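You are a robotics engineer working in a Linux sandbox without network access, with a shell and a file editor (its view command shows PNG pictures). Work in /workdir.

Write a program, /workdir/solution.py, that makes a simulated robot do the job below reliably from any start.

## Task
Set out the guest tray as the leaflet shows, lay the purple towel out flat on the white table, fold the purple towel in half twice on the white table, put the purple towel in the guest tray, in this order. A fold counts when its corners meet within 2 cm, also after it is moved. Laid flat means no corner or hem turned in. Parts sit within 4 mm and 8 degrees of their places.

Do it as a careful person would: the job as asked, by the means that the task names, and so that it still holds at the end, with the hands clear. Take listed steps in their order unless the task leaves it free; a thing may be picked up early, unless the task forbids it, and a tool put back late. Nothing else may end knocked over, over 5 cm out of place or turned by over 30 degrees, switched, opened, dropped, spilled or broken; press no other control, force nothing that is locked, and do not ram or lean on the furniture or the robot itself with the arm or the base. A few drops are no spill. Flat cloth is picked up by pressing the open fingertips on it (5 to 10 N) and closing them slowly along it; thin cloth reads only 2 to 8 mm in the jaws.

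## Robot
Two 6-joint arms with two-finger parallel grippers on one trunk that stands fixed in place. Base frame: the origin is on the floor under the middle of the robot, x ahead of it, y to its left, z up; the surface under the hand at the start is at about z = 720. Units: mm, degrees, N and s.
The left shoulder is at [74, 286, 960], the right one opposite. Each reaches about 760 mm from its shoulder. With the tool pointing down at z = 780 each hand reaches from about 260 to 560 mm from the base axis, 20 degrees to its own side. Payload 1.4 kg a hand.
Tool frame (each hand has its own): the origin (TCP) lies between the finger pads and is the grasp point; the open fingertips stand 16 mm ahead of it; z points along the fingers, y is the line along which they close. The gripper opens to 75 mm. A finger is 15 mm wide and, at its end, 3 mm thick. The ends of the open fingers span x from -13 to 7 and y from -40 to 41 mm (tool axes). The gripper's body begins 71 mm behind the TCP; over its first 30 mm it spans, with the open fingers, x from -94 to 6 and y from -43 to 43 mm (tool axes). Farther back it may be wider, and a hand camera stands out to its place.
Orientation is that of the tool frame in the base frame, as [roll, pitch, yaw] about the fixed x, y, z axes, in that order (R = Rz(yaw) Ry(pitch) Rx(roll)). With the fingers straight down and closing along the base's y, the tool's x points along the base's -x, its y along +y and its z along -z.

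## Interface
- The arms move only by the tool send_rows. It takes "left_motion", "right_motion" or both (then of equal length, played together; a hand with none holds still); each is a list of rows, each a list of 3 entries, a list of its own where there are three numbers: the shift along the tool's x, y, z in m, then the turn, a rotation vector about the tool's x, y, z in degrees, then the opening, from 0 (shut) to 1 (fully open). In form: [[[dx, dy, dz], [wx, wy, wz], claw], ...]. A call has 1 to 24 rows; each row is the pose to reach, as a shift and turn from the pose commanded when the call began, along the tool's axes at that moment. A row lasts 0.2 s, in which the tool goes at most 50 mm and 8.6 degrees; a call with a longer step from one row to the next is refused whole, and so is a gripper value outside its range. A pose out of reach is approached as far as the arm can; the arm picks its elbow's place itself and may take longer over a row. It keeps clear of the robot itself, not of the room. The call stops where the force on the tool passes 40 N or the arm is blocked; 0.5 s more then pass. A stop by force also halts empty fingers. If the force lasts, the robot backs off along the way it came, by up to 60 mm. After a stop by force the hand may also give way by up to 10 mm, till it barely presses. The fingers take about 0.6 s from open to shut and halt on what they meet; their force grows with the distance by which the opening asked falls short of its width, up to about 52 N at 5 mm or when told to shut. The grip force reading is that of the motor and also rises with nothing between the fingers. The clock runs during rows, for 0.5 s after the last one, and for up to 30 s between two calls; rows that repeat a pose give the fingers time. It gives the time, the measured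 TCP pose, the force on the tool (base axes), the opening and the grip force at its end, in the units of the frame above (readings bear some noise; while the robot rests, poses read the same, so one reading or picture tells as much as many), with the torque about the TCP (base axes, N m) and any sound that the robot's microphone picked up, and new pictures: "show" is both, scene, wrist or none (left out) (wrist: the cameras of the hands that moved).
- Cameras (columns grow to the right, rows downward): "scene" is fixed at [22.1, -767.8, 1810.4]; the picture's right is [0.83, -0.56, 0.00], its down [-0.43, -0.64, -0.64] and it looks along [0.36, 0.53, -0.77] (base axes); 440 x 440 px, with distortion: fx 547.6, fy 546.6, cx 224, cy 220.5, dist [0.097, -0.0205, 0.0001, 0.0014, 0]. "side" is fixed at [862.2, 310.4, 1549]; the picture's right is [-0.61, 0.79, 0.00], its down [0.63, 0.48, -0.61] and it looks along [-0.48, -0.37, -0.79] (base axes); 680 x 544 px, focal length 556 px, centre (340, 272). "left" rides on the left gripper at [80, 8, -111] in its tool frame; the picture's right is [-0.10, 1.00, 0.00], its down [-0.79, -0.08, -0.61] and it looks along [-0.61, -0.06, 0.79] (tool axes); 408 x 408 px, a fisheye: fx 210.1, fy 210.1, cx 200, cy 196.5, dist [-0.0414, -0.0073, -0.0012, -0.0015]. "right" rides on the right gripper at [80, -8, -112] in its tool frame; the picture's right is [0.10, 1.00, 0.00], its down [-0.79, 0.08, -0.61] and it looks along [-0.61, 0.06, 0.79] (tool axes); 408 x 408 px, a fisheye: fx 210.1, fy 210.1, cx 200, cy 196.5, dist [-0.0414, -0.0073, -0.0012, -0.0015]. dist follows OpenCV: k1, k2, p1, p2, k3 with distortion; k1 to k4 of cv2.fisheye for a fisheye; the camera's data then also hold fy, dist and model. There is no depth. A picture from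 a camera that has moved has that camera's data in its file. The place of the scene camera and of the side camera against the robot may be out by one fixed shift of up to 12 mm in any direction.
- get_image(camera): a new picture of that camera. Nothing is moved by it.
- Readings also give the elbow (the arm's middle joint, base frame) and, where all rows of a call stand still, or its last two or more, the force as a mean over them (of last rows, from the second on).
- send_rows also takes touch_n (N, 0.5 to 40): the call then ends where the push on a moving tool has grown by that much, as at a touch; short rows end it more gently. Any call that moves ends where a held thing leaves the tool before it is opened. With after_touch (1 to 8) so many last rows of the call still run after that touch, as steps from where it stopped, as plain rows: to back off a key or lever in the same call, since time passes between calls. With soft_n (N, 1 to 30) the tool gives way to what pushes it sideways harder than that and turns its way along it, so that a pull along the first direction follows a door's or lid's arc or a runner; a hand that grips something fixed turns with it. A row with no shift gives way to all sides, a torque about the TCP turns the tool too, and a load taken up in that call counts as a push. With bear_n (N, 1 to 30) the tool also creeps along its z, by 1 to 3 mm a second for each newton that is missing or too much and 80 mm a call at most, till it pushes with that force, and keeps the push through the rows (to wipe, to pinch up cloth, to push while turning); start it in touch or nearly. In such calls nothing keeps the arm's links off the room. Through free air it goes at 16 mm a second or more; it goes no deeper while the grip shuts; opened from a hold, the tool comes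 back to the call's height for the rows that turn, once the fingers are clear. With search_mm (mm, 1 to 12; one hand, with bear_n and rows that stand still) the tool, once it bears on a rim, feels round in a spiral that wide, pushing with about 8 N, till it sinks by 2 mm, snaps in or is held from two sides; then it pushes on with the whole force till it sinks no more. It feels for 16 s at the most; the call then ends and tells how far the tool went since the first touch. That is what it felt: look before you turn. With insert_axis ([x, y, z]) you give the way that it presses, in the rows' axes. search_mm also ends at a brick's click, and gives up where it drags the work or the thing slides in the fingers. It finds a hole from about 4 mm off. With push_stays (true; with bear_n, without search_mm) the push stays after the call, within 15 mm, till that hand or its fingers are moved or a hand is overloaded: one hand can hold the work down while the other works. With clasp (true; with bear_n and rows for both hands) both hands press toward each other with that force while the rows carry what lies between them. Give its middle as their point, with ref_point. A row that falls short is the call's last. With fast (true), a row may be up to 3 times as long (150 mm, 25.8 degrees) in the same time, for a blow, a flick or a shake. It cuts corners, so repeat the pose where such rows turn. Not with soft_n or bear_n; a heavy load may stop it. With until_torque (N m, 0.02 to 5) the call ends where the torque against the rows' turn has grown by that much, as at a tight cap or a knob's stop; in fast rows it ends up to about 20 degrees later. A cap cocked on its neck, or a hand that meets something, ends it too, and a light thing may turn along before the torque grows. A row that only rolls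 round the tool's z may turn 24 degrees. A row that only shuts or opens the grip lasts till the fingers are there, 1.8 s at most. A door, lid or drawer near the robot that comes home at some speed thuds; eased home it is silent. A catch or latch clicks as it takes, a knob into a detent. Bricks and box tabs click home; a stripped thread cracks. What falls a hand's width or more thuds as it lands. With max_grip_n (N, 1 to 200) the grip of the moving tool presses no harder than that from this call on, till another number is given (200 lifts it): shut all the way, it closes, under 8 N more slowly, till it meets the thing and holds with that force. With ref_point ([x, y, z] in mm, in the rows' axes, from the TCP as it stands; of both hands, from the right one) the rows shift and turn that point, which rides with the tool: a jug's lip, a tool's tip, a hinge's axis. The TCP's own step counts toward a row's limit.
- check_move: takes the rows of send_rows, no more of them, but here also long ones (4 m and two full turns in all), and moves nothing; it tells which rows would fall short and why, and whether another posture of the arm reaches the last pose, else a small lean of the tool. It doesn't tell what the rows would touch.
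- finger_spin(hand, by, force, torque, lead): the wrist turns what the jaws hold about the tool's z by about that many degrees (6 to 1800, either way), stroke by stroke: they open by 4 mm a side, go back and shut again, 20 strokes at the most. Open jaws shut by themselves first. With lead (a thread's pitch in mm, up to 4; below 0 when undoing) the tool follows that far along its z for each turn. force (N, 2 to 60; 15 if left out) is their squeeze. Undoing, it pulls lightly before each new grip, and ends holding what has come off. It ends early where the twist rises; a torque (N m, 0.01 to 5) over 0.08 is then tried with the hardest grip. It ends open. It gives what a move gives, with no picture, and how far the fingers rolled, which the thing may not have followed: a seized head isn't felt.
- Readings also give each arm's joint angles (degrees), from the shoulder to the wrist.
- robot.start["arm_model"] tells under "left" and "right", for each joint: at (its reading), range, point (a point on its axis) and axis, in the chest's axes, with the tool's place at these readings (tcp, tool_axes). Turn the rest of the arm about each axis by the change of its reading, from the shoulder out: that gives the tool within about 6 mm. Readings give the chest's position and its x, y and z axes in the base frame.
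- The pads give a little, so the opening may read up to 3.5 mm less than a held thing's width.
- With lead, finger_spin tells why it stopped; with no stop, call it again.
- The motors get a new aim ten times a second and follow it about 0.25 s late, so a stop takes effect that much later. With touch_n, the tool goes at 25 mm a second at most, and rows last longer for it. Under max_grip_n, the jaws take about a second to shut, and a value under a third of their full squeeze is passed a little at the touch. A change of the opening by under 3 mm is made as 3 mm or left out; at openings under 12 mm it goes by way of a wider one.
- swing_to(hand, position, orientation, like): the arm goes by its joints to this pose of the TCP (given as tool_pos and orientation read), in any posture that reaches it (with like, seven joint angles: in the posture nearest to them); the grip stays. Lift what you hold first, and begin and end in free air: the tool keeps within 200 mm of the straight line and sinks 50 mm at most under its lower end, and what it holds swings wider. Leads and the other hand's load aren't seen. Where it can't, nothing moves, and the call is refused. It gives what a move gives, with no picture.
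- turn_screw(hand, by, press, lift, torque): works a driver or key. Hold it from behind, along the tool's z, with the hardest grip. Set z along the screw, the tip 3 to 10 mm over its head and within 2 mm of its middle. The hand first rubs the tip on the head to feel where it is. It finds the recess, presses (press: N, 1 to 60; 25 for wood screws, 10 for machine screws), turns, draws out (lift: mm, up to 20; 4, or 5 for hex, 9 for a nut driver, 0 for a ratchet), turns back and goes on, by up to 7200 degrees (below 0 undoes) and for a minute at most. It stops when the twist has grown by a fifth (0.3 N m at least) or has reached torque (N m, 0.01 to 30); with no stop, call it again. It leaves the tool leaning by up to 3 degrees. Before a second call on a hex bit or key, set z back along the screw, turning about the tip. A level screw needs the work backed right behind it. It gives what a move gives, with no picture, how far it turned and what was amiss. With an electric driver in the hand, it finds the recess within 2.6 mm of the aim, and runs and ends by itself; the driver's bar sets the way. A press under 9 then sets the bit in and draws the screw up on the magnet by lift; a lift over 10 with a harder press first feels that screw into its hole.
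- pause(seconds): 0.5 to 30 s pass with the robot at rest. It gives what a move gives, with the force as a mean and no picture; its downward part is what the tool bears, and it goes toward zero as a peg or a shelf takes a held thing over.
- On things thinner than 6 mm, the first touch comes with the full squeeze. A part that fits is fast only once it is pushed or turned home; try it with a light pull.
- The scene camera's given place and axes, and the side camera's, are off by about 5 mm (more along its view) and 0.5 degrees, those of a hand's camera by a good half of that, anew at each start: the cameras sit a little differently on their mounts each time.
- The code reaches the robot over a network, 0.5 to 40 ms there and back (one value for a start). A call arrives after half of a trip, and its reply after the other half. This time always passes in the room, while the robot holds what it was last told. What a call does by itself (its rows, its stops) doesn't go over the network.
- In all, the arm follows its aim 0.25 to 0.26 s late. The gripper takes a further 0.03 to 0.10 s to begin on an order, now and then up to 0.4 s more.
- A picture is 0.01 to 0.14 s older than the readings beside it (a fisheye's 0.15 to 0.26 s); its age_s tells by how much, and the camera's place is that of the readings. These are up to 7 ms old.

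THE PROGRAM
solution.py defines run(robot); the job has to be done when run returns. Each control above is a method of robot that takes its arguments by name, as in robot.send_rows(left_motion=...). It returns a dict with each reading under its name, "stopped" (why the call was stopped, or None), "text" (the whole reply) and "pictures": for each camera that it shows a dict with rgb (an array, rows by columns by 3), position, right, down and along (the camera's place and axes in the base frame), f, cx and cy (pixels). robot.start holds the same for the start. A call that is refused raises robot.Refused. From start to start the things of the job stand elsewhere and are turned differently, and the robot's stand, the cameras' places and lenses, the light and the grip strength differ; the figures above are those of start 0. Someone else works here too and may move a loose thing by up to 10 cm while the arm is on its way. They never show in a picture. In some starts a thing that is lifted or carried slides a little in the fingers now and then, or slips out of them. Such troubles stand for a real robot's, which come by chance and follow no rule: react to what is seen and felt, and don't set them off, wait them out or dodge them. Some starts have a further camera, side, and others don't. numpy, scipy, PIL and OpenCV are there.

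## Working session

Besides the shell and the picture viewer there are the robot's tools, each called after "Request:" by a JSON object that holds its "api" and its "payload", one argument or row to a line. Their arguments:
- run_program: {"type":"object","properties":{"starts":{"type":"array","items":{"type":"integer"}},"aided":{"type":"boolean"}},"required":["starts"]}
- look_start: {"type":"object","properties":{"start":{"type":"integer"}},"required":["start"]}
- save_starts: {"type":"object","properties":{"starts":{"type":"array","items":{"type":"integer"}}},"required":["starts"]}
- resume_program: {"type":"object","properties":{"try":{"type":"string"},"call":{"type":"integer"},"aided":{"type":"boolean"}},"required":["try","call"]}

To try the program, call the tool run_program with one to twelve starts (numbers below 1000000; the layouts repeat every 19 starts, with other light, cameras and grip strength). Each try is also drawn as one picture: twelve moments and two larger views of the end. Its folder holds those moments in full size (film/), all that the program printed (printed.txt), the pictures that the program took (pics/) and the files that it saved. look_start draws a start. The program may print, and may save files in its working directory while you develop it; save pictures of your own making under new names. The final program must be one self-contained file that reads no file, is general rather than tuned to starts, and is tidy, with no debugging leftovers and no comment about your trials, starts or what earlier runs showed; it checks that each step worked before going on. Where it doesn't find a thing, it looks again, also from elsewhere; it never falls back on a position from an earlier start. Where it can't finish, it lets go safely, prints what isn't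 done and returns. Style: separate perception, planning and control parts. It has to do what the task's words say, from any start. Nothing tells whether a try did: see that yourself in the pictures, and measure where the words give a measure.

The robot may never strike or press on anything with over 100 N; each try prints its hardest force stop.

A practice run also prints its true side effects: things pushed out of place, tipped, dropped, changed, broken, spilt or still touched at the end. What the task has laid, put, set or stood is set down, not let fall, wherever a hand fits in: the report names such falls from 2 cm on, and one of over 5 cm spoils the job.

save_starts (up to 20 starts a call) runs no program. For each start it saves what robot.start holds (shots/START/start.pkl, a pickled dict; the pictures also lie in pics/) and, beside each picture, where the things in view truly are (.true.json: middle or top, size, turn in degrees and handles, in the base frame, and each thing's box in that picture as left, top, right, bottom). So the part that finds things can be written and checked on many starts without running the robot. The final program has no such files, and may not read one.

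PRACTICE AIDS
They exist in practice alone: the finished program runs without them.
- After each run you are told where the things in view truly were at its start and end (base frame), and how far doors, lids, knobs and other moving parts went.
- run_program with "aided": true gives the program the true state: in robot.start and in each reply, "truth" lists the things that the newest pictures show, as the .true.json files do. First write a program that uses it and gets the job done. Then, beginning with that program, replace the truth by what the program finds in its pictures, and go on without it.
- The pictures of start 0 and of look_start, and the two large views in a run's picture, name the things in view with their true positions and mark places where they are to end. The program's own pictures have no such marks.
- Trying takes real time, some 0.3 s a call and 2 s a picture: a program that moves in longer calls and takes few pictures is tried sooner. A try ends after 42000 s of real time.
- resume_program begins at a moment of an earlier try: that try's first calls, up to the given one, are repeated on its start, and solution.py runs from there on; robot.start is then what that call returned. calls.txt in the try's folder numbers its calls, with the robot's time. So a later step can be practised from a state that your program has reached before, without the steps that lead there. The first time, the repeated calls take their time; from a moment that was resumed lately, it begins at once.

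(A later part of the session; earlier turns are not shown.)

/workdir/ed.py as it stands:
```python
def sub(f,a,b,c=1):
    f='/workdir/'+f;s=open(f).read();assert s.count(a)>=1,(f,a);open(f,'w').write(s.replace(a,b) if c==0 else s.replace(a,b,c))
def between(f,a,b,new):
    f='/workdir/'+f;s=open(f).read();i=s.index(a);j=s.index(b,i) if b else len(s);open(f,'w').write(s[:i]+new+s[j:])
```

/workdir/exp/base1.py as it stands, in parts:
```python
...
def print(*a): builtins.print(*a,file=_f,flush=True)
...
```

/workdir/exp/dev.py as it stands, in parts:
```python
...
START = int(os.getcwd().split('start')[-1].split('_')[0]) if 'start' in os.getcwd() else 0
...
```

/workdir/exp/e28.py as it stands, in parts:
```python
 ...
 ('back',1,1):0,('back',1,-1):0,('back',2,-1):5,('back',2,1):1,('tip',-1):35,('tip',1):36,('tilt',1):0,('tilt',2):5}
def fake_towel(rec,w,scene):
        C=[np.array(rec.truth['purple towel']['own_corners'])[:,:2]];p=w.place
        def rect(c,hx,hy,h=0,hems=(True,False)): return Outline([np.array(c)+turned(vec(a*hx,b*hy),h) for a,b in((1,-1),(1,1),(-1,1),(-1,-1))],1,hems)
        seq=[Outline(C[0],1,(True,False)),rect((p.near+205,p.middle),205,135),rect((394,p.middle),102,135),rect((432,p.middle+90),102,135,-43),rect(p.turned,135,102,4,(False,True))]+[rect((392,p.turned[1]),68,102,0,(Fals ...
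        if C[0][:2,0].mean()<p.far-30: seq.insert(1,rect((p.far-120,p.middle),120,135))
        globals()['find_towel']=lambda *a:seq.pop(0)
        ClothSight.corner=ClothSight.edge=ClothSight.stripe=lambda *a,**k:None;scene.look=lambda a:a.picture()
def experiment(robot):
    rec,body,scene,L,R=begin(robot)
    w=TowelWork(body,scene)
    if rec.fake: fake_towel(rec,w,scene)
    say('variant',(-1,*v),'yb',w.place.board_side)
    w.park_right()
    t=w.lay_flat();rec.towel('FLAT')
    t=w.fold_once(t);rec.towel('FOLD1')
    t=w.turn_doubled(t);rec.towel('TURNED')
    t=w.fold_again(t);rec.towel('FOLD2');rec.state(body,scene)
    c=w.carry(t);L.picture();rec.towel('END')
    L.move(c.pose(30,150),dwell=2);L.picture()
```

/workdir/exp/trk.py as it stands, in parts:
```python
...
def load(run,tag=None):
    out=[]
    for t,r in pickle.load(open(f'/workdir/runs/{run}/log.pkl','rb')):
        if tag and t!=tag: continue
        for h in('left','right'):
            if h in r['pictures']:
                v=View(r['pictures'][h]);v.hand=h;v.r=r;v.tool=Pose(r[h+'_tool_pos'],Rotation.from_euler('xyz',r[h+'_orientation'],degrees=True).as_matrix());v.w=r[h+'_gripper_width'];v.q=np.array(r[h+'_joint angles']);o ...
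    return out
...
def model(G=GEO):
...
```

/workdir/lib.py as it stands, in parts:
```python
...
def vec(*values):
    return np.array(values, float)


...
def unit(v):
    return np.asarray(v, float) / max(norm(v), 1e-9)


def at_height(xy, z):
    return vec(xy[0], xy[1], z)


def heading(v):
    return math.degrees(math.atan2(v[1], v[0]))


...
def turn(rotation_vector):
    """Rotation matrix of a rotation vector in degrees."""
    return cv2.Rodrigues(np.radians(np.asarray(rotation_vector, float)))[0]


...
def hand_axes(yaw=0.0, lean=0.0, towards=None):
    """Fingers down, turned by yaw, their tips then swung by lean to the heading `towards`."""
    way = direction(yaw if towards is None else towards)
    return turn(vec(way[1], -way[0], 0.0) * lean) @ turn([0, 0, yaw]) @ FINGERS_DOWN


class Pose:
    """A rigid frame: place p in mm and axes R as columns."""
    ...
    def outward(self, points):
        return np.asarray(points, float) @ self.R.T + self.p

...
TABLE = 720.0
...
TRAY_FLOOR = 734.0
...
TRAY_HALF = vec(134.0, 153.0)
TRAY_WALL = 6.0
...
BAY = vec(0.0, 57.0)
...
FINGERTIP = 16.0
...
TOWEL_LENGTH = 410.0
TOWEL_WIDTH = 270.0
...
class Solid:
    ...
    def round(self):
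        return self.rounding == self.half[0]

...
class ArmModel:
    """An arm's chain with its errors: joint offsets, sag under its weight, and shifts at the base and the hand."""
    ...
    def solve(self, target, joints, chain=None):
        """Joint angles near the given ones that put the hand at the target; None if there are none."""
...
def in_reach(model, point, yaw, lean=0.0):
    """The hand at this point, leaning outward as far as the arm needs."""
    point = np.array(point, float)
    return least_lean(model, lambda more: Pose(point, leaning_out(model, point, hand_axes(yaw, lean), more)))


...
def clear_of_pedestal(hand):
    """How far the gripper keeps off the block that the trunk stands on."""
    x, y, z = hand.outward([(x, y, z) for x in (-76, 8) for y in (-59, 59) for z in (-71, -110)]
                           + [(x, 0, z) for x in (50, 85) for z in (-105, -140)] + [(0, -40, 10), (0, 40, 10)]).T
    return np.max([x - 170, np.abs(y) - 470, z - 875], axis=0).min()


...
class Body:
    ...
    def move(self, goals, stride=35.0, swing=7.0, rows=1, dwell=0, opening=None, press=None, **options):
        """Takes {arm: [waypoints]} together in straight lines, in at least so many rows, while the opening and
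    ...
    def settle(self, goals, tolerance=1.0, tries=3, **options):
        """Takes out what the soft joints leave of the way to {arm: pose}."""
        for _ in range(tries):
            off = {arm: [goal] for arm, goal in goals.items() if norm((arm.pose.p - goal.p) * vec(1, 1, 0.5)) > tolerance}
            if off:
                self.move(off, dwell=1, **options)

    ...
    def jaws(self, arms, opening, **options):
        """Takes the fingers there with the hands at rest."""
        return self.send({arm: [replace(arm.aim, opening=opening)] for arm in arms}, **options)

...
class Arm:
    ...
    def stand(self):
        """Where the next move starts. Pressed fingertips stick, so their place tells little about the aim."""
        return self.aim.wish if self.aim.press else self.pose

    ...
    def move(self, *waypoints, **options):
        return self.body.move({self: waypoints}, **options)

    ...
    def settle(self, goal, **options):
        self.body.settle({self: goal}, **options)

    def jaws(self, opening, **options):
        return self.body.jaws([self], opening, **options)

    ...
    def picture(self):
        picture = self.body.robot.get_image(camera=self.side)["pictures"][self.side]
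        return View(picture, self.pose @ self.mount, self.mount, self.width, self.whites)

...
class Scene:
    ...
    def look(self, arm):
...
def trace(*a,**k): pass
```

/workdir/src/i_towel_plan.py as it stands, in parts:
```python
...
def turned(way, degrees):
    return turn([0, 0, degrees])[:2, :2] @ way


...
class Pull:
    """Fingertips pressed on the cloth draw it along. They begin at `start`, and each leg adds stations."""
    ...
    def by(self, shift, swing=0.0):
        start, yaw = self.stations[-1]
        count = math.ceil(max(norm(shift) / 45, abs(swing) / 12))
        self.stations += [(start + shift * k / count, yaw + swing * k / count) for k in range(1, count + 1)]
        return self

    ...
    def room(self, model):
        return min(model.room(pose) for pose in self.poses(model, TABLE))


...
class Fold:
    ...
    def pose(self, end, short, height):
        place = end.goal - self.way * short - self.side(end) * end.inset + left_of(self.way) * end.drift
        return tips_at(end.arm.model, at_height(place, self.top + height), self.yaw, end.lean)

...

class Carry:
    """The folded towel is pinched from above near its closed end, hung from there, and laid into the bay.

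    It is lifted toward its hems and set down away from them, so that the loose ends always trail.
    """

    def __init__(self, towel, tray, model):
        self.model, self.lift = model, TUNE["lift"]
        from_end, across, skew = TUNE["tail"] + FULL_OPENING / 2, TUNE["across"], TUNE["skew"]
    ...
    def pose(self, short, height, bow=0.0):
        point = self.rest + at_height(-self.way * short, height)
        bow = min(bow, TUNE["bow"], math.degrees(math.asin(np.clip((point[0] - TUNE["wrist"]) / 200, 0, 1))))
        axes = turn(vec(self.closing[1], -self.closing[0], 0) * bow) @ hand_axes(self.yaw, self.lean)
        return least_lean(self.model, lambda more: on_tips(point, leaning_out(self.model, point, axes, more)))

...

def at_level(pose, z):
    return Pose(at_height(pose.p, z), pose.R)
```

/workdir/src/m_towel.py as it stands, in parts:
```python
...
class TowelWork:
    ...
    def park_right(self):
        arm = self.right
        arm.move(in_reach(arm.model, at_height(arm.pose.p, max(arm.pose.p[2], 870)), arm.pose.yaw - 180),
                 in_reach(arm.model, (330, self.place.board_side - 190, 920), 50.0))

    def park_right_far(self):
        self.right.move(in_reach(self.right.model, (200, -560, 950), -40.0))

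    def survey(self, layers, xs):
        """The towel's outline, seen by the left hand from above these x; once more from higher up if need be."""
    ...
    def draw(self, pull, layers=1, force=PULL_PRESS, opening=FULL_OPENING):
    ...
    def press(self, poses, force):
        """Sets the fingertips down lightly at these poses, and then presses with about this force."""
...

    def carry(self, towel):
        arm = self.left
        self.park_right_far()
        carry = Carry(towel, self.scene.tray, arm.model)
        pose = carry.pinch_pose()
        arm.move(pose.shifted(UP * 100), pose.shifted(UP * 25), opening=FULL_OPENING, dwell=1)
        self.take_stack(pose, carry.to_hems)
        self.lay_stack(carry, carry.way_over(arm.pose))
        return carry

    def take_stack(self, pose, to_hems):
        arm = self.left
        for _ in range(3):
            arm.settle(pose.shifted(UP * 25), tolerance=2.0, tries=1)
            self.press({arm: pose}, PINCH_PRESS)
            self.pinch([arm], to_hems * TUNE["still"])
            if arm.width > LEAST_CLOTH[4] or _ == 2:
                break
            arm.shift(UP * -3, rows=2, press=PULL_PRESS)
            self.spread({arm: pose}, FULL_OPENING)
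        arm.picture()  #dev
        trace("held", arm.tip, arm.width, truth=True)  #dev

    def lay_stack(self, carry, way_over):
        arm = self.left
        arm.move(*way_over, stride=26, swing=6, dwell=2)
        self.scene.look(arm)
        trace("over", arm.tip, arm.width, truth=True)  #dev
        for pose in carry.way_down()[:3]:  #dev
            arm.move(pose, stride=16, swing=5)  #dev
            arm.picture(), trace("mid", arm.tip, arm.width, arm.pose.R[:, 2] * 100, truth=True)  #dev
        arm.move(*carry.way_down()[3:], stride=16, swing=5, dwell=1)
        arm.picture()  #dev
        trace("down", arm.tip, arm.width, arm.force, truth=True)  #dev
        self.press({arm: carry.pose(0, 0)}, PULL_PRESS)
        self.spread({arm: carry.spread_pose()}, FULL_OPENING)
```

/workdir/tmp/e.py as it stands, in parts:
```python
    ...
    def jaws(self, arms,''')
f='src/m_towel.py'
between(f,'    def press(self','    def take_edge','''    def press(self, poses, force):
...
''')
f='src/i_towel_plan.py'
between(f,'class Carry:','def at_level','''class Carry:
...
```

```bash
cd /workdir
cp src/i_towel_plan.py tmp/i_towel_plan_toppinch.py; cp src/m_towel.py tmp/m_towel_toppinch.py
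python - <<'E'
from ed import *
f='src/i_towel_plan.py'
between(f,'class Carry:','def at_level','''def scooping(model, tip, way, opening, tilt):
    """The hand tilted back from `way`, with its lower fingertip at this point and the other one above it."""
    axes = turn(vec(way[1], -way[0], 0) * tilt) @ hand_axes(heading(way) + 90)
    return Pose(tip - axes @ vec(0, opening / 2 + 1, FINGERTIP), axes)


class Carry:
    """The folded towel is taken by its crease, one finger under it, and hangs from there with all its layers even.

    It is lifted toward its open side and set down away from it, so that the loose edges always trail.
    """

    HELD = 10.0

    def __init__(self, towel, tray, model):
        self.model, self.ahead = model, towel.ahead
        self.crease = at_height(towel.near_right + towel.left * TUNE["from hems"], TABLE)
        self.way = -tray.R[:2, 1]
        self.rest = tray.outward(at_height(vec(BAY[0] - TOWEL_LENGTH / 4 + TUNE["from hems"], TRAY_HALF[1] - TRAY_WALL - 8), TRAY_FLOOR))

    def on_table(self, inward, height, opening, tilt=None):
        return scooping(self.model, self.crease + at_height(self.ahead * inward, height), self.ahead, opening, TUNE["tilt"] if tilt is None else tilt)

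    def in_bay(self, inward, height, opening=HELD, tilt=45.0):
        return scooping(self.model, self.rest + at_height(self.way * inward, height), self.way, opening, tilt)

    def way_up(self):
        return [self.on_table(inward, height, self.HELD, tilt) for inward, height, tilt in
                ((TUNE["deep"], 15, TUNE["tilt"]), (45, 70, 45), (85, 125, 40), (100, 190, 35))]

    def way_down(self):
        return [self.in_bay(TUNE["deep"] + inward, height, tilt=tilt) for inward, height, tilt in
                ((TUNE["drag"], 195, 35), (TUNE["drag"], 135, TUNE["hang"]), (0.62 * TUNE["drag"], 98, TUNE["hang"]), (0.25 * TUNE["drag"], 52, 45), (0, 8, 45))]


''')
f='src/m_towel.py'
sub(f,'''        arm.move(in_reach(arm.model, at_height(arm.pose.p, max(arm.pose.p[2], 870)), arm.pose.yaw - 180),
''','''        back = arm.pose.p + at_height(unit((arm.model.base - arm.pose.p)[:2]) * 30, 0)
        arm.move(in_reach(arm.model, at_height(back, max(back[2], 870)), arm.pose.yaw - 180),
''')
between(f,'    def carry(self',None,'''    def carry(self, towel):
        arm = self.left
        self.park_right_far()
        target = vec(TUNE["scoop x"] + TOWEL_WIDTH / 4, towel.middle[1])
        self.draw(Pull(towel.middle + towel.ahead * 25, heading(towel.ahead)).by(target - towel.middle), 4)
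        towel = self.survey(4, (target[0],))
        carry = Carry(towel, self.scene.tray, arm.model)
        self.take_stack(carry)
        self.lay_stack(carry)
        return carry

    def take_stack(self, carry):
        arm, opening = self.left, TUNE["open"]
        arm.move(carry.on_table(-25, 90, opening), carry.on_table(-25, 14, opening), opening=opening, dwell=1)
        arm.settle(carry.on_table(-25, 14, opening), tolerance=2.0, tries=1)
        touch = carry.on_table(-25, 0, opening)
        self.press({arm: touch}, 3.0)
        height = arm.stand.p[2] - touch.p[2]
        arm.picture()  #dev
        arm.move(carry.on_table(TUNE["deep"] - 4, height, opening), stride=6, dwell=1)
        arm.picture(), trace("under", arm.tip, arm.width, arm.force, round(height, 1), truth=True)  #dev
        arm.move(carry.on_table(TUNE["deep"], height, carry.HELD), rows=6, dwell=1, opening=carry.HELD)
        arm.jaws(0)
        arm.picture(), trace("held", arm.tip, arm.width, truth=True)  #dev

    def lay_stack(self, carry):
        arm = self.left
        arm.move(carry.way_up()[0], rows=2, press=0)
        arm.move(*carry.way_up()[1:], stride=22, swing=6, dwell=1)
        arm.picture(), trace("up", arm.tip, arm.width, truth=True)  #dev
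        arm.move(carry.way_down()[0], stride=26, swing=6, dwell=3)
        self.scene.look(arm)
        trace("over", arm.tip, arm.width, truth=True)  #dev
        arm.move(*carry.way_down()[1:], stride=14, swing=5, dwell=1)
        arm.picture(), trace("down", arm.tip, arm.width, arm.force, truth=True)  #dev
        arm.aim.opening = arm.width
        arm.move(carry.in_bay(TUNE["deep"], 4, 36), rows=4, dwell=1, opening=36)
        arm.move(carry.in_bay(0, 4 + 0.6 * TUNE["deep"], 36, 40), carry.in_bay(-20, 45, 36, 35), carry.in_bay(-20, 110, 36, 30), stride=10)
''')
b=open('exp/e28.py').read()
ft=b[b.index('def fake_towel'):].replace("[rect((392,p.turned[1]),68,102,0,(False,True))]*5","[rect((x,p.turned[1]),68,102,0,(False,True)) for x in (392,TUNE['scoop x']+68)]").replace("L.move(c.pose(30,150),dwell=2)","L.move(in_reach(L.model,scene.tray.outward((10,70,900)),0),dwell=2)")
tune='''#    tilt deep open hems hang
VAR=[(57,24,48,95,35),(57,14,48,95,35),(45,20,52,95,20),(33,10,60,95,45)]
v=VAR[{0:0,2:1,3:2,4:3,5:0,6:1,7:2,8:3,9:1,10:2,13:0,16:3}.get(START%19,0)]
TUNE={"sweep":(22,15),('bite',1):30,('bite',2):44,('outside',1):18,('outside',2):18,'scoop x':450,'drag':120,**dict(zip(('tilt','deep','open','from hems','hang'),v)),('stripe',1):7,('stripe',-1):3,'per height':1.5,
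 ('right',1):(12,30,27,55,.4,16.5),('left',1):(0,20,3,43,.85,12),('right',2):(25,26,-4,0,0,12),('left',2):(-20,26,-1,0,0,12),
 ('back',1,1):0,('back',1,-1):0,('back',2,-1):5,('back',2,1):1,('tip',-1):36,('tip',1):36,('tilt',1):0,('tilt',2):5}
'''
open('exp/e29.py','w').write(tune+ft)
E
python build.py exp/e29.py; timeout 550 python dry.py 57 62 59 60 61 64 66 67 > tmp/d1.txt 2>&1; grep -a "=====\|LIMIT.*left\|CRASH\| under \| up \| over \| down " tmp/d1.txt | sed 's/TRUE.*//;s/^#[0-9]* //;s/w=[0-9]* //' | tr '\n' '|' | sed 's/=====/\n/g' | cut -c1-400; python - <<'E'
from dbg import *
s=pickle.load(open('shots/2/start.pkl','rb'));m=ArmModel(s,'left');print(m.limits)
for tilt in (33,45,57):
  for x in (400,450):
    p=scooping(m,vec(x-25,230,720),vec(1,0),48,tilt);print(tilt,x,p.R[:,2].round(2),p.R[:,1].round(2),p.p.round(),m.room(p).__round__(),clear_of_pedestal(p).round(),m.solve(p,np.array([0,40,90,40,90,-90.])))
for T in ((355,-5),(355,-205),(455,-5),(405,-155)):
  for dy,z,tilt in((-60,930,35),(-60,870,35),(-60,870,20),(70,742,45)):
    p=scooping(m,vec(T[0]-8,T[1]+dy,z),vec(0,-1),10,tilt);print(T,dy,z,tilt,round(m.room(p)),end=' | ')
  print()
E
```

```text
 57|   LIMIT 164 left [10. 68. 42. 65. 91.  9.] [547. 213. 792.]|CRASH line 2123, in press line 1523, in move line 1592, in aims_for line 1606, in _joints_for <run_path>.Trouble: the left hand can't reach [425. 204. 729.] |
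 62|   LIMIT 6 left [47. 54. 43. 76. 92. 84.] [380. -98. 901.]|   LIMIT 180 left [18. 67. 42. 61. 93. 18.] [546. 137. 793.]|t=197 under [479,131,696] 48.0 [0,0,0] -35.6 |t=204 up [558,129,913] 15.0 |t=209 over [346,-225,930] 15.0 |t=213 down [346,-97,743] 15.0 [0,0,0] |
 59|t=181 under [469,156,698] 48.0 [1,0,0] -33.8 |t=188 up [558,154,914] 15.0 |t=193 over [345,-163,928] 15.0 |t=197 down [346,-38,744] 15.0 [1,0,0] |
 60|t=182 under [468,117,666] 52.0 [0,1,-1] -51.6 |t=188 up [558,109,912] 15.0 |t=193 over [346,-273,932] 15.0 |t=199 down [347,-147,746] 15.0 [0,1,-1] |
 61|t=192 under [465,159,701] 60.0 [1,0,1] -16.3 |t=198 up [558,154,914] 15.0 |t=203 over [345,-159,928] 15.0 |t=207 down [346,-34,744] 15.0 [1,0,1] |
 64|   LIMIT 182 left [ 4. 67. 42. 66. 91.  4.] [547. 265. 793.]|t=197 under [470,254,678] 52.0 [0,0,0] -45.3 |t=204 up [558,255,916] 15.0 |t=208 over [345,-69,928] 15.0 |t=212 down [345,56,745] 15.0 [0,0,0] |
 66|   LIMIT 6 left [26. 56. 43. 69. 93. 32.] [504.  62. 885.]|CRASH line 2123, in press line 1523, in move line 1592, in aims_for line 1606, in _joints_for <run_path>.Trouble: the left hand can't reach [425. 254. 742.] |
 67|   LIMIT 6 left [47. 54. 43. 76. 92. 84.] [380. -99. 902.]|   LIMIT 180 left [18. 67. 42. 61. 93. 18.] [546. 137. 793.]|t=195 under [468,135,667] 52.0 [0,0,0] -50.5 |t=201 up [558,129,913] 15.0 |t=206 over [345,-220,929] 15.0 |t=212 down [347,-97,746] 15.0 [0,0,0] |
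[[-148.  173.]
 [ -88.  118.]
 [  41.  175.]
 [ -88.   82.]
 [   2.  178.]
 [-118.  118.]]
33 400 [ 0.5  0.  -0.8] [-0.8  0.  -0.5] [387. 230. 747.] 21 108.0 [  6.2  26.5 154.  -34.2  93.4  95.2]
33 450 [ 0.5  0.  -0.8] [-0.8  0.  -0.5] [437. 230. 747.] 24 158.0 [  5.2  30.7 142.1 -26.6  92.8  94.3]
45 400 [ 0.7  0.  -0.7] [-0.7  0.  -0.7] [381. 230. 749.] 12 92.0 [  7.2  36.6 162.8 -65.3  95.1  95.1]
45 450 [ 0.7  0.  -0.7] [-0.7  0.  -0.7] [431. 230. 749.] 23 142.0 [  5.8  36.3 151.7 -54.1  94.1  94.1]
57 400 [ 0.8  0.  -0.5] [-0.5  0.  -0.8] [375. 230. 750.] -14 81.0 [   8.4   58.   165.8 -102.3   97.    94.6]
57 450 [ 0.8  0.  -0.5] [-0.5  0.  -0.8] [425. 230. 750.] 3 131.0 [  6.5  50.3 156.6 -85.3  95.5  93.6]
(355, -5) -60 930 35 39 | (355, -5) -60 870 35 51 | (355, -5) -60 870 20 31 | (355, -5) 70 742 45 46 | 
(355, -205) -60 930 35 -1 | (355, -205) -60 870 35 -1 | (355, -205) -60 870 20 -1 | (355, -205) 70 742 45 55 | 
(455, -5) -60 930 35 4 | (455, -5) -60 870 35 18 | (455, -5) -60 870 20 -1 | (455, -5) 70 742 45 45 | 
(405, -155) -60 930 35 -1 | (405, -155) -60 870 35 -1 | (405, -155) -60 870 20 -1 | (405, -155) 70 742 45 50 | 
```

```bash
cd /workdir && wc -l src/*.py && cat exp/e29.py && cat src/i_towel_plan.py
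```

```text
    94 src/a_geometry.py
    37 src/b_shapes.py
    86 src/b_shapes_parts.py
   182 src/c_camera.py
   100 src/d_tray.py
   226 src/e_parts.py
   146 src/f_towel.py
   118 src/g_kinematics.py
    50 src/h_plan.py
   183 src/i0_part_plan.py
   212 src/i_towel_plan.py
   226 src/j_control.py
    72 src/k_scene.py
   314 src/l_parts.py
   232 src/m_towel.py
  2278 total
#    tilt deep open hems hang
VAR=[(57,24,48,95,35),(57,14,48,95,35),(45,20,52,95,20),(33,10,60,95,45)]
v=VAR[{0:0,2:1,3:2,4:3,5:0,6:1,7:2,8:3,9:1,10:2,13:0,16:3}.get(START%19,0)]
TUNE={"sweep":(22,15),('bite',1):30,('bite',2):44,('outside',1):18,('outside',2):18,'scoop x':450,'drag':120,**dict(zip(('tilt','deep','open','from hems','hang'),v)),('stripe',1):7,('stripe',-1):3,'per height':1.5,
 ('right',1):(12,30,27,55,.4,16.5),('left',1):(0,20,3,43,.85,12),('right',2):(25,26,-4,0,0,12),('left',2):(-20,26,-1,0,0,12),
 ('back',1,1):0,('back',1,-1):0,('back',2,-1):5,('back',2,1):1,('tip',-1):36,('tip',1):36,('tilt',1):0,('tilt',2):5}
def fake_towel(rec,w,scene):
        C=[np.array(rec.truth['purple towel']['own_corners'])[:,:2]];p=w.place
        def rect(c,hx,hy,h=0,hems=(True,False)): return Outline([np.array(c)+turned(vec(a*hx,b*hy),h) for a,b in((1,-1),(1,1),(-1,1),(-1,-1))],1,hems)
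        seq=[Outline(C[0],1,(True,False)),rect((p.near+205,p.middle),205,135),rect((394,p.middle),102,135),rect((432,p.middle+90),102,135,-43),rect(p.turned,135,102,4,(False,True))]+[rect((x,p.turned[1]),68,102,0,(False,True)) for x in (392,TUNE['scoop x']+68)]
        if C[0][:2,0].mean()<p.far-30: seq.insert(1,rect((p.far-120,p.middle),120,135))
        globals()['find_towel']=lambda *a:seq.pop(0)
        ClothSight.corner=ClothSight.edge=ClothSight.stripe=lambda *a,**k:None;scene.look=lambda a:a.picture()
def experiment(robot):
    rec,body,scene,L,R=begin(robot)
    w=TowelWork(body,scene)
    if rec.fake: fake_towel(rec,w,scene)
    say('variant',(-1,*v),'yb',w.place.board_side)
    w.park_right()
    t=w.lay_flat();rec.towel('FLAT')
    t=w.fold_once(t);rec.towel('FOLD1')
    t=w.turn_doubled(t);rec.towel('TURNED')
    t=w.fold_again(t);rec.towel('FOLD2');rec.state(body,scene)
    c=w.carry(t);L.picture();rec.towel('END')
    L.move(in_reach(L.model,scene.tray.outward((10,70,900)),0),dwell=2);L.picture()


# =============================================================================
# Planning: the towel
# =============================================================================

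AHEAD, LEFT = vec(1.0, 0.0), vec(0.0, 1.0)


def turned(way, degrees):
    return turn([0, 0, degrees])[:2, :2] @ way


class Workplace:
    """Where the towel is worked on: left of the board, clear of the robot, in reach of both hands."""

    def __init__(self, board):
        self.board_side = board.p[1] + BOARD_HALF[1]
        self.right = float(np.clip(20.0, self.board_side + 45, self.board_side + 100))
        self.middle = self.right + TOWEL_WIDTH / 2
        self.near = max(240.0, board.p[0] - BOARD_HALF[0] - 10)
        self.far = 682.0
        self.fold_lines = {1: 292.0, 2: 312.0}
        self.turned = vec(428.0, self.middle - 20)
        self.bounds = vec(130.0, self.board_side - 120), vec(800.0, self.board_side + 520)


class Pull:
    """Fingertips pressed on the cloth draw it along. They begin at `start`, and each leg adds stations."""

    def __init__(self, start, yaw):
        self.stations = [(start, yaw)]

    def by(self, shift, swing=0.0):
        start, yaw = self.stations[-1]
        count = math.ceil(max(norm(shift) / 45, abs(swing) / 12))
        self.stations += [(start + shift * k / count, yaw + swing * k / count) for k in range(1, count + 1)]
        return self

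    def around(self, lever, swing):
        """Swings about the point that lies `lever` from the fingers."""
        start, yaw = self.stations[-1]
        for angle in np.linspace(0, swing, math.ceil(abs(swing) / 12) + 1)[1:]:
            self.stations.append((start + lever - turned(lever, angle), yaw + angle))
        return self

    def poses(self, model, z):
        poses = []
        for place, yaw in self.stations:
            clear_of_body = min(0.0, (place[0] - 295) * 0.3) * max(0.0, math.cos(math.radians(yaw)))
            poses.append(tips_level_at(model, at_height(place, z), yaw, clear_of_body))
        return poses

    def room(self, model):
        return min(model.room(pose) for pose in self.poses(model, TABLE))


def flattening_pulls(towel, place):
    """Pulls that take the towel further toward lying flat in its place, the best first; none once it does."""
    far, near = (towel.far_right + towel.far_left) / 2, (towel.near_right + towel.near_left) / 2
    far_way = -left_of(unit(towel.far_left - towel.far_right))
    near_way = -left_of(unit(towel.near_left - towel.near_right))
    slack = TOWEL_LENGTH - towel.lengths
    misplaced = (min(towel.near_right[0], towel.near_left[0]) < 218 or towel.near_right[0] > place.near + 75
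                 or abs(heading(near_way)) > 14 or not -30 < near[1] - place.middle < 45)
    if slack.max() < 14 and not misplaced:
        return []
    room_ahead = place.far - far[0]
    if slack.min() > 40 or misplaced:
        ends = [(far - far_way * 22, far_way, vec(place.far - 22, place.middle + 10)),
                (near + near_way * 22, near_way, vec(place.near + 10, place.middle))]
        return [Pull(start, heading(way)).by(end - start, -heading(way)) for start, way, end in ends[0 if room_ahead > 30 else 1:]]
    ends = [(near + near_way * 22, -towel.ahead), (far - far_way * 22, towel.ahead)]
    side = towel.left * (1 if slack[1] > slack[0] else -1)
    return [Pull(start + side * aside, heading(towel.ahead)).by(way * (slack.max() + 25))
            for aside in (80, 40) for start, way in (ends if near[0] - place.near > room_ahead else ends[::-1])]


def tow(towel, swing, target):
    """The pull that turns the towel by `swing` and takes its middle nearest to the target.

    Drawn by one edge, the cloth follows like a trailer: it stays flat, and turns about a point beyond its middle.
    """
    choices = []
    for way, half in zip((towel.ahead, towel.left, -towel.ahead, -towel.left), np.tile(towel.half, 2)):
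        hitch = half - 30
        pivot = 0.32 * norm(towel.half) ** 2 / hitch
        rest = target - towel.middle - pivot * (turned(way, swing) - way)
        drawn = way * np.clip(rest @ way, 0, 140)
        yaw = wrap(heading(way) + swing / 2 + 20, 180) - 20 - swing / 2
        choices.append((norm(rest - drawn), Pull(towel.middle + way * hitch, yaw).by(drawn).around(-way * (hitch + pivot), swing)))
    return min(choices, key=lambda choice: choice[0])[1]


def next_turn(towel, place):
    """The pull that takes the doubled towel further toward lying with its hems on the right; None once it does."""
    across_stripes = towel.ahead if towel.hems[0] else towel.left
    swing = -45 - wrap(heading(across_stripes) + 45, 180)
    if abs(swing) > 65:
        return tow(towel, swing / 2, towel.middle + vec(38 if swing < 0 else -5, 90))
    off = towel.middle - place.turned
    if abs(swing) < 14 and min(towel.near_left[0], towel.near_right[0]) > 262 and off[0] < 50 and abs(off[1]) < 38:
        return None
    return tow(towel, swing, place.turned)


def tilted(pose, way, degrees):
    """Turned about its fingertips so that the finger toward `way` stands higher."""
    tips, rotation = pose.outward(UP * FINGERTIP), turn(vec(way[1], -way[0], 0) * degrees)
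    return Pose(tips + rotation @ (pose.p - tips), rotation @ pose.R)


class End:
    """One end of the edge that a fold takes over, with the corner that it has to meet."""

    def __init__(self, arm, corner, flank, lean, inset, drift, hover, trust, onward):
        self.arm, self.corner, self.flank, self.lean, self.inset, self.drift = arm, corner, flank, lean, inset, drift
        self.hover, self.trust, self.onward = hover, trust, onward
        self.goal = None


class Fold:
    """The near edge is pinched near both its ends, lifted, and laid over onto the far edge.

    One finger stands on the table and one on the cloth, `bite` from the edge. The tuck between them
    unrolls the way the edge is carried.
    """

    def __init__(self, towel, layers, place, left, right):
        self.layers, self.hems, self.way = layers, towel.hems, towel.ahead
        self.length = TOWEL_LENGTH if layers == 1 else TOWEL_WIDTH
        self.bite = TUNE["bite", layers]
        self.opening = self.bite + TUNE["outside", layers]
        self.top = TABLE + layers * LAYER
        self.free = self.length / 2 - self.bite
        self.hover = 58.0 if layers == 1 else 48.0
        self.ends = [End(right, towel.near_right, -1, *TUNE["right", layers]), End(left, towel.near_left, 1, *TUNE["left", layers])]
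        self.middle = towel.middle + self.way * (place.fold_lines[layers] - towel.middle[0]) / self.way[0]

    def side(self, end):
        return left_of(self.way) * end.flank

    @property
    def yaw(self):
        return heading(self.way) + 90

    def pinch_pose(self, end):
        middle = end.corner + self.way * (self.bite - self.opening / 2) - self.side(end) * end.inset
        level = tips_level_at(end.arm.model, at_height(middle, TABLE + self.layers), self.yaw, end.lean)
        return tilted(level, self.way, TUNE["tilt", self.layers])

    def raised(self):
        """Poses that lift the edge and draw the rest of the cloth till its middle is near the fold's line."""
        span = norm(self.ends[0].arm.tip[:2] - self.ends[-1].arm.tip[:2]) + sum(end.inset for end in self.ends)
        poses = {}
        for end in self.ends:
            place = self.middle - self.way * 38 + self.side(end) * (span / 2 - end.inset)
            end.goal = place + self.way * (self.length / 2 + 38) + self.side(end) * end.inset
            high = tips_at(end.arm.model, at_height(place, TABLE + 1.42 * self.free - 19), self.yaw, end.lean)
            poses[end.arm] = [end.arm.pose.shifted(UP * 30), high]
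        return poses

    def square_to_goals(self):
        self.way = left_of(unit(self.ends[0].goal - self.ends[1].goal))

    def pose(self, end, short, height):
        place = end.goal - self.way * short - self.side(end) * end.inset + left_of(self.way) * end.drift
        return tips_at(end.arm.model, at_height(place, self.top + height), self.yaw, end.lean)

    def arc(self, end):
        """Keeps the lifted cloth just slack enough that the fold doesn't roll beyond the middle."""
        heights = np.linspace(self.free, self.hover, 4)
        return [self.pose(end, height + self.bite + spare + TUNE['back', self.layers, end.flank], height) for height, spare in zip(heights, (22, 4, -8, -17))]


def scooping(model, tip, way, opening, tilt):
    """The hand tilted back from `way`, with its lower fingertip at this point and the other one above it."""
    axes = turn(vec(way[1], -way[0], 0) * tilt) @ hand_axes(heading(way) + 90)
    return Pose(tip - axes @ vec(0, opening / 2 + 1, FINGERTIP), axes)


class Carry:
    """The folded towel is taken by its crease, one finger under it, and hangs from there with all its layers even.

    It is lifted toward its open side and set down away from it, so that the loose edges always trail.
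    """

    HELD = 10.0

    def __init__(self, towel, tray, model):
        self.model, self.ahead = model, towel.ahead
        self.crease = at_height(towel.near_right + towel.left * TUNE["from hems"], TABLE)
        self.way = -tray.R[:2, 1]
        self.rest = tray.outward(at_height(vec(BAY[0] - TOWEL_LENGTH / 4 + TUNE["from hems"], TRAY_HALF[1] - TRAY_WALL - 8), TRAY_FLOOR))

    def on_table(self, inward, height, opening, tilt=None):
        return scooping(self.model, self.crease + at_height(self.ahead * inward, height), self.ahead, opening, TUNE["tilt"] if tilt is None else tilt)

    def in_bay(self, inward, height, opening=HELD, tilt=45.0):
        return scooping(self.model, self.rest + at_height(self.way * inward, height), self.way, opening, tilt)

    def way_up(self):
        return [self.on_table(inward, height, self.HELD, tilt) for inward, height, tilt in
                ((TUNE["deep"], 15, TUNE["tilt"]), (45, 70, 45), (85, 125, 40), (100, 190, 35))]

    def way_down(self):
        return [self.in_bay(TUNE["deep"] + inward, height, tilt=tilt) for inward, height, tilt in
                ((TUNE["drag"], 195, 35), (TUNE["drag"], 135, TUNE["hang"]), (0.62 * TUNE["drag"], 98, TUNE["hang"]), (0.25 * TUNE["drag"], 52, 45), (0, 8, 45))]


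def at_level(pose, z):
    return Pose(at_height(pose.p, z), pose.R)
```

```bash
cd /workdir && cat src/m_towel.py
```

```text
# =============================================================================
# The job: the towel
# =============================================================================

PINCH_PRESS = 8.0
PULL_PRESS = 5.0
TOUCH_PRESS = 2.0
LEAST_CLOTH = {1: 1.5, 2: 5.0, 4: 14.5}


class TowelWork:
    def __init__(self, body, scene):
        self.body, self.scene = body, scene
        self.left, self.right = body.left, body.right
        self.place = Workplace(scene.board)

    def park_right(self):
        arm = self.right
        back = arm.pose.p + at_height(unit((arm.model.base - arm.pose.p)[:2]) * 30, 0)
        arm.move(in_reach(arm.model, at_height(back, max(back[2], 870)), arm.pose.yaw - 180),
                 in_reach(arm.model, (330, self.place.board_side - 190, 920), 50.0))

    def park_right_far(self):
        self.right.move(in_reach(self.right.model, (200, -560, 950), -40.0))

    def survey(self, layers, xs):
        """The towel's outline, seen by the left hand from above these x; once more from higher up if need be."""
        arm, views = self.left, []
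        for z, sideways in ((930, 0), (990, 50), (990, -50)):
            for x in sorted(xs, key=lambda x: abs(x - arm.pose.p[0])):
                y = self.place.middle + (30 if layers < 2 else 0) + sideways
                arm.move(in_reach(arm.model, (x, y, z), 0.0), opening=0, dwell=2)
                views.append(self.scene.look(arm))
            towel = find_towel(ClothSight(*views), TABLE + layers * LAYER, *self.place.bounds)
            if towel is not None:
                trace("survey", towel.corners.astype(int).tolist(), towel.lengths, towel.widths, truth=True)  #dev
                self.sight = ClothSight(*views)
                return towel
        raise Trouble("the towel isn't found")

    def lay_flat(self):
        for _ in range(8):
            towel = self.survey(1, (340, 520))
            pulls = flattening_pulls(towel, self.place)
            if not pulls:
                return towel
            self.draw(next((pull for pull in pulls if pull.room(self.left.model) > 3), pulls[-1]))
        raise Trouble("the towel doesn't lie flat")

    def turn_doubled(self, towel):
        for _ in range(6):
            pull = next_turn(towel, self.place)
            if pull is None:
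                return towel
            self.draw(pull, 2)
            towel = self.survey(2, (350, 480))
        raise Trouble("the towel isn't turned for its second fold")

    def draw(self, pull, layers=1, force=PULL_PRESS, opening=FULL_OPENING):
        arm = self.left
        touch = pull.poses(arm.model, TABLE + 2 * layers)[0]
        arm.move(touch.shifted(UP * 70), touch.shifted(UP * 14), opening=opening)
        self.press({arm: touch}, force)
        z = TABLE + 2 * layers + arm.stand.p[2] - touch.p[2]
        arm.move(*pull.poses(arm.model, z)[1:], stride=20, swing=4, dwell=1)
        trace("drawn", *[(s[0], round(s[1])) for s in (pull.stations[0], pull.stations[-1])], arm.tip, arm.force, "z", round(z))  #dev
        arm.shift(UP * 6, rows=2, press=0)
        arm.shift(UP * 50)

    def press(self, poses, force):
        """Sets the fingertips down lightly at these poses, and then presses with about this force."""
        self.body.move({arm: [pose] for arm, pose in poses.items()}, rows=3, dwell=1, press=TOUCH_PRESS)
        trace("touched", *[(arm.tip, arm.force) for arm in poses])  #dev
        for _ in range(3):
            self.body.move({arm: [at_level(pose, arm.pose.p[2] - 1)] for arm, pose in poses.items()}, rows=2, press=force)
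            trace("pressed", *[(arm.tip, arm.force) for arm in poses])  #dev
            if all(abs(arm.force[2] - force) < 2.5 or abs(arm.pose.p[2] - 1 - arm.stand.p[2]) < 1 for arm in poses):
                return

    def pinch(self, arms, shift):
        """Shuts the pressed fingertips slowly, while the hands move by `shift`."""
        goals = {arm: [arm.stand.shifted(at_height(shift, 0))] for arm in arms}
        for _ in range(3):
            rows = max(2, round(max(arm.aim.opening for arm in arms) / 8))
            if not self.body.move(goals, rows=rows, dwell=1, opening=0, press=PINCH_PRESS):
                break
            for arm in arms:
                arm.aim.opening = arm.width
        trace("pinched", *[(arm.tip, arm.force, arm.width) for arm in arms])  #dev
        self.body.shift(arms, UP * 4, rows=2, opening=0, press=0)

    def take_edge(self, fold):
        for end in reversed(fold.ends):
            pose = fold.pinch_pose(end)
            end.arm.move(pose.shifted(UP * 90), pose.shifted(UP * 30), opening=fold.opening, dwell=2)
        ends = fold.ends
        for _ in range(3):
            for end in ends:
                lines = ClothSight(end.arm.picture()).corner(end.corner, -fold.way, fold.side(end), fold.top, 22.0, fold.hems)
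                trace("corner", end.corner, lines and lines[0].meet(lines[1]), truth=True)  #dev
                if lines is not None:
                    end.corner = lines[0].meet(lines[1])
            poses = {end.arm: fold.pinch_pose(end) for end in ends}
            self.body.move({arm: [pose.shifted(UP * 10)] for arm, pose in poses.items()}, rows=2)
            self.body.settle({arm: pose.shifted(UP * 10) for arm, pose in poses.items()}, tolerance=2.0, tries=1)
            self.press(poses, PINCH_PRESS)
            for arm in poses:
                if fold.layers == 1 and arm.force[2] > 4:
                    trace("touch", arm.side, round(arm.tip[2], 1), arm.force)  #dev
                    if arm is self.right:
                        fold.ends[0].drift += TUNE["per height"] * np.clip(arm.tip[2] - TABLE - 1.8, -4, 4)
                    arm.learn_touch(TABLE + 1)
            self.pinch(list(poses), fold.way * fold.opening / 4)
            ends = [end for end in ends if end.arm.width < LEAST_CLOTH[fold.layers]]
            if not ends or _ == 2:
                return
            self.body.shift([end.arm for end in ends], UP * -3, rows=2, press=PULL_PRESS)
            self.spread({end.arm: poses[end.arm] for end in ends}, fold.opening)
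        raise Trouble("the towel's edge isn't in the fingers")

    def spread(self, poses, opening):
        """Undoes a pinch: the fingers open while they press, back to where they stood, and rise."""
        self.body.move({arm: [at_level(pose, arm.stand.p[2])] for arm, pose in poses.items()}, rows=7, dwell=1, opening=opening)
        trace("spread", *[(arm.tip, arm.force) for arm in poses])  #dev
        self.body.shift(list(poses), UP * 7, rows=2, press=0)
        self.body.move({arm: [pose.shifted(UP * 32)] for arm, pose in poses.items()}, dwell=2)

    def find_goals(self, fold, reach):
        sights = {}
        for end in fold.ends:
            sights[end] = ClothSight(end.arm.picture())
            lines = sights[end].corner(end.goal, fold.way, fold.side(end), fold.top, reach, fold.hems)
            trace("goal", end.goal, lines and lines[0].meet(lines[1]), truth=end is fold.ends[-1])  #dev
            if lines is not None:
                end.goal = lines[0].meet(lines[1])
        fold.square_to_goals()
        return sights

    def shortfall(self, fold, end, sight):
        """By how much the edge would stay short of its goal if it were laid down now."""
        ahead = (end.goal - end.arm.tip[:2]) @ fold.way
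        inside = end.goal - fold.side(end) * 45
        loop = sight.edge(inside - fold.way * fold.length / 2, -fold.way, 60.0, fold.top + 3 * fold.layers, 30.0)
        by_loop = loop and 2 * (-loop.beyond(inside) - fold.length / 2 + 4)
        expected = 2 * STRIPE_PITCH + (0.8 * by_loop if loop else 15)
        stripe = fold.layers == 1 and sight.stripe(inside - fold.way * expected, fold.way, 60.0, fold.top + 6, 24.0) or None
        by_stripe = stripe and stripe.beyond(inside) - 2 * STRIPE_PITCH
        trace("short", end.arm.side, "loop", by_loop and round(by_loop, 1), "stripe", by_stripe and round(by_stripe, 1), "tip", round(ahead), round((end.goal - end.arm.tip[:2]) @ fold.side(end)), round(end.arm.tip[2]), "w", end.arm.width)  #dev
        if stripe is None:
            return ahead - end.hover
        return (1 - end.trust) * (ahead - end.hover) + end.trust * (by_stripe - TUNE["stripe", end.flank])

    def fold(self, fold):
        self.take_edge(fold)
        self.body.move(fold.raised(), stride=24, swing=6, dwell=2)
        self.find_goals(fold, 45.0)
        self.body.move({end.arm: fold.arc(end) for end in fold.ends}, stride=22, swing=6, dwell=2)
        for reach in (26.0, 14.0, 14.0):
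            sights = self.find_goals(fold, reach)
            missing = {end: self.shortfall(fold, end, sights[end]) for end in fold.ends}
            short = {end: (end.goal - end.arm.tip[:2]) @ fold.way - np.clip(missing[end], -8, 20) for end in fold.ends}
            if max(missing.values()) < 8 or fold.layers == 2:
                break
            self.body.move({end.arm: [fold.pose(end, short[end] + max(3.0, -missing[end]), fold.hover)] for end in fold.ends}, rows=2, dwell=1)
        if fold.layers == 2:
            short = {end: TUNE["tip", end.flank] + end.onward for end in fold.ends}
        lows = {end.arm: fold.pose(end, short[end] - end.onward, 14.0) for end in fold.ends}
        self.body.move({arm: [pose] for arm, pose in lows.items()}, rows=3, dwell=2)
        trace("low", *[(arm.pose.p - pose.p) for arm, pose in lows.items()])  #dev
        self.body.settle(lows, tolerance=2.0, tries=1)
        trace("low", *[(arm.pose.p - pose.p) for arm, pose in lows.items()])  #dev
        sights = self.find_goals(fold, 12.0)  #dev
        [self.shortfall(fold, end, sights[end]) for end in fold.ends]  #dev
        self.unroll([end.arm for end in fold.ends], fold.way)

    def unroll(self, arms, way):
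        """Opens the fingers with the trailing one at rest, then lets that one sweep the tuck open."""
        self.body.move({arm: [arm.pose.shifted(at_height(way * TUNE["sweep"][0], 4))] for arm in arms}, rows=4, dwell=1, opening=44)
        self.body.move({arm: [arm.pose.shifted(at_height(way * TUNE["sweep"][1], 22)), arm.pose.shifted(at_height(way * TUNE["sweep"][1], 110))]
                        for arm in arms}, stride=20)

    def fold_once(self, towel):
        self.fold(Fold(towel, 1, self.place, self.left, self.right))
        self.park_right()
        return self.survey(2, (430,))

    def fold_again(self, towel):
        self.last = Fold(towel, 2, self.place, self.left, self.right)
        self.fold(self.last)
        self.park_right()
        return self.survey(4, (410,))

    def carry(self, towel):
        arm = self.left
        self.park_right_far()
        target = vec(TUNE["scoop x"] + TOWEL_WIDTH / 4, towel.middle[1])
        self.draw(Pull(towel.middle + towel.ahead * 25, heading(towel.ahead)).by(target - towel.middle), 4)
        towel = self.survey(4, (target[0],))
        carry = Carry(towel, self.scene.tray, arm.model)
        self.take_stack(carry)
        self.lay_stack(carry)
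        return carry

    def take_stack(self, carry):
        arm, opening = self.left, TUNE["open"]
        arm.move(carry.on_table(-25, 90, opening), carry.on_table(-25, 14, opening), opening=opening, dwell=1)
        arm.settle(carry.on_table(-25, 14, opening), tolerance=2.0, tries=1)
        touch = carry.on_table(-25, 0, opening)
        self.press({arm: touch}, 3.0)
        height = arm.stand.p[2] - touch.p[2]
        arm.picture()  #dev
        arm.move(carry.on_table(TUNE["deep"] - 4, height, opening), stride=6, dwell=1)
        arm.picture(), trace("under", arm.tip, arm.width, arm.force, round(height, 1), truth=True)  #dev
        arm.move(carry.on_table(TUNE["deep"], height, carry.HELD), rows=6, dwell=1, opening=carry.HELD)
        arm.jaws(0)
        arm.picture(), trace("held", arm.tip, arm.width, truth=True)  #dev

    def lay_stack(self, carry):
        arm = self.left
        arm.move(carry.way_up()[0], rows=2, press=0)
        arm.move(*carry.way_up()[1:], stride=22, swing=6, dwell=1)
        arm.picture(), trace("up", arm.tip, arm.width, truth=True)  #dev
        arm.move(carry.way_down()[0], stride=26, swing=6, dwell=3)
        self.scene.look(arm)
        trace("over", arm.tip, arm.width, truth=True)  #dev
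        arm.move(*carry.way_down()[1:], stride=14, swing=5, dwell=1)
        arm.picture(), trace("down", arm.tip, arm.width, arm.force, truth=True)  #dev
        arm.aim.opening = arm.width
        arm.move(carry.in_bay(TUNE["deep"], 4, 36), rows=4, dwell=1, opening=36)
        arm.move(carry.in_bay(0, 4 + 0.6 * TUNE["deep"], 36, 40), carry.in_bay(-20, 45, 36, 35), carry.in_bay(-20, 110, 36, 30), stride=10)
```

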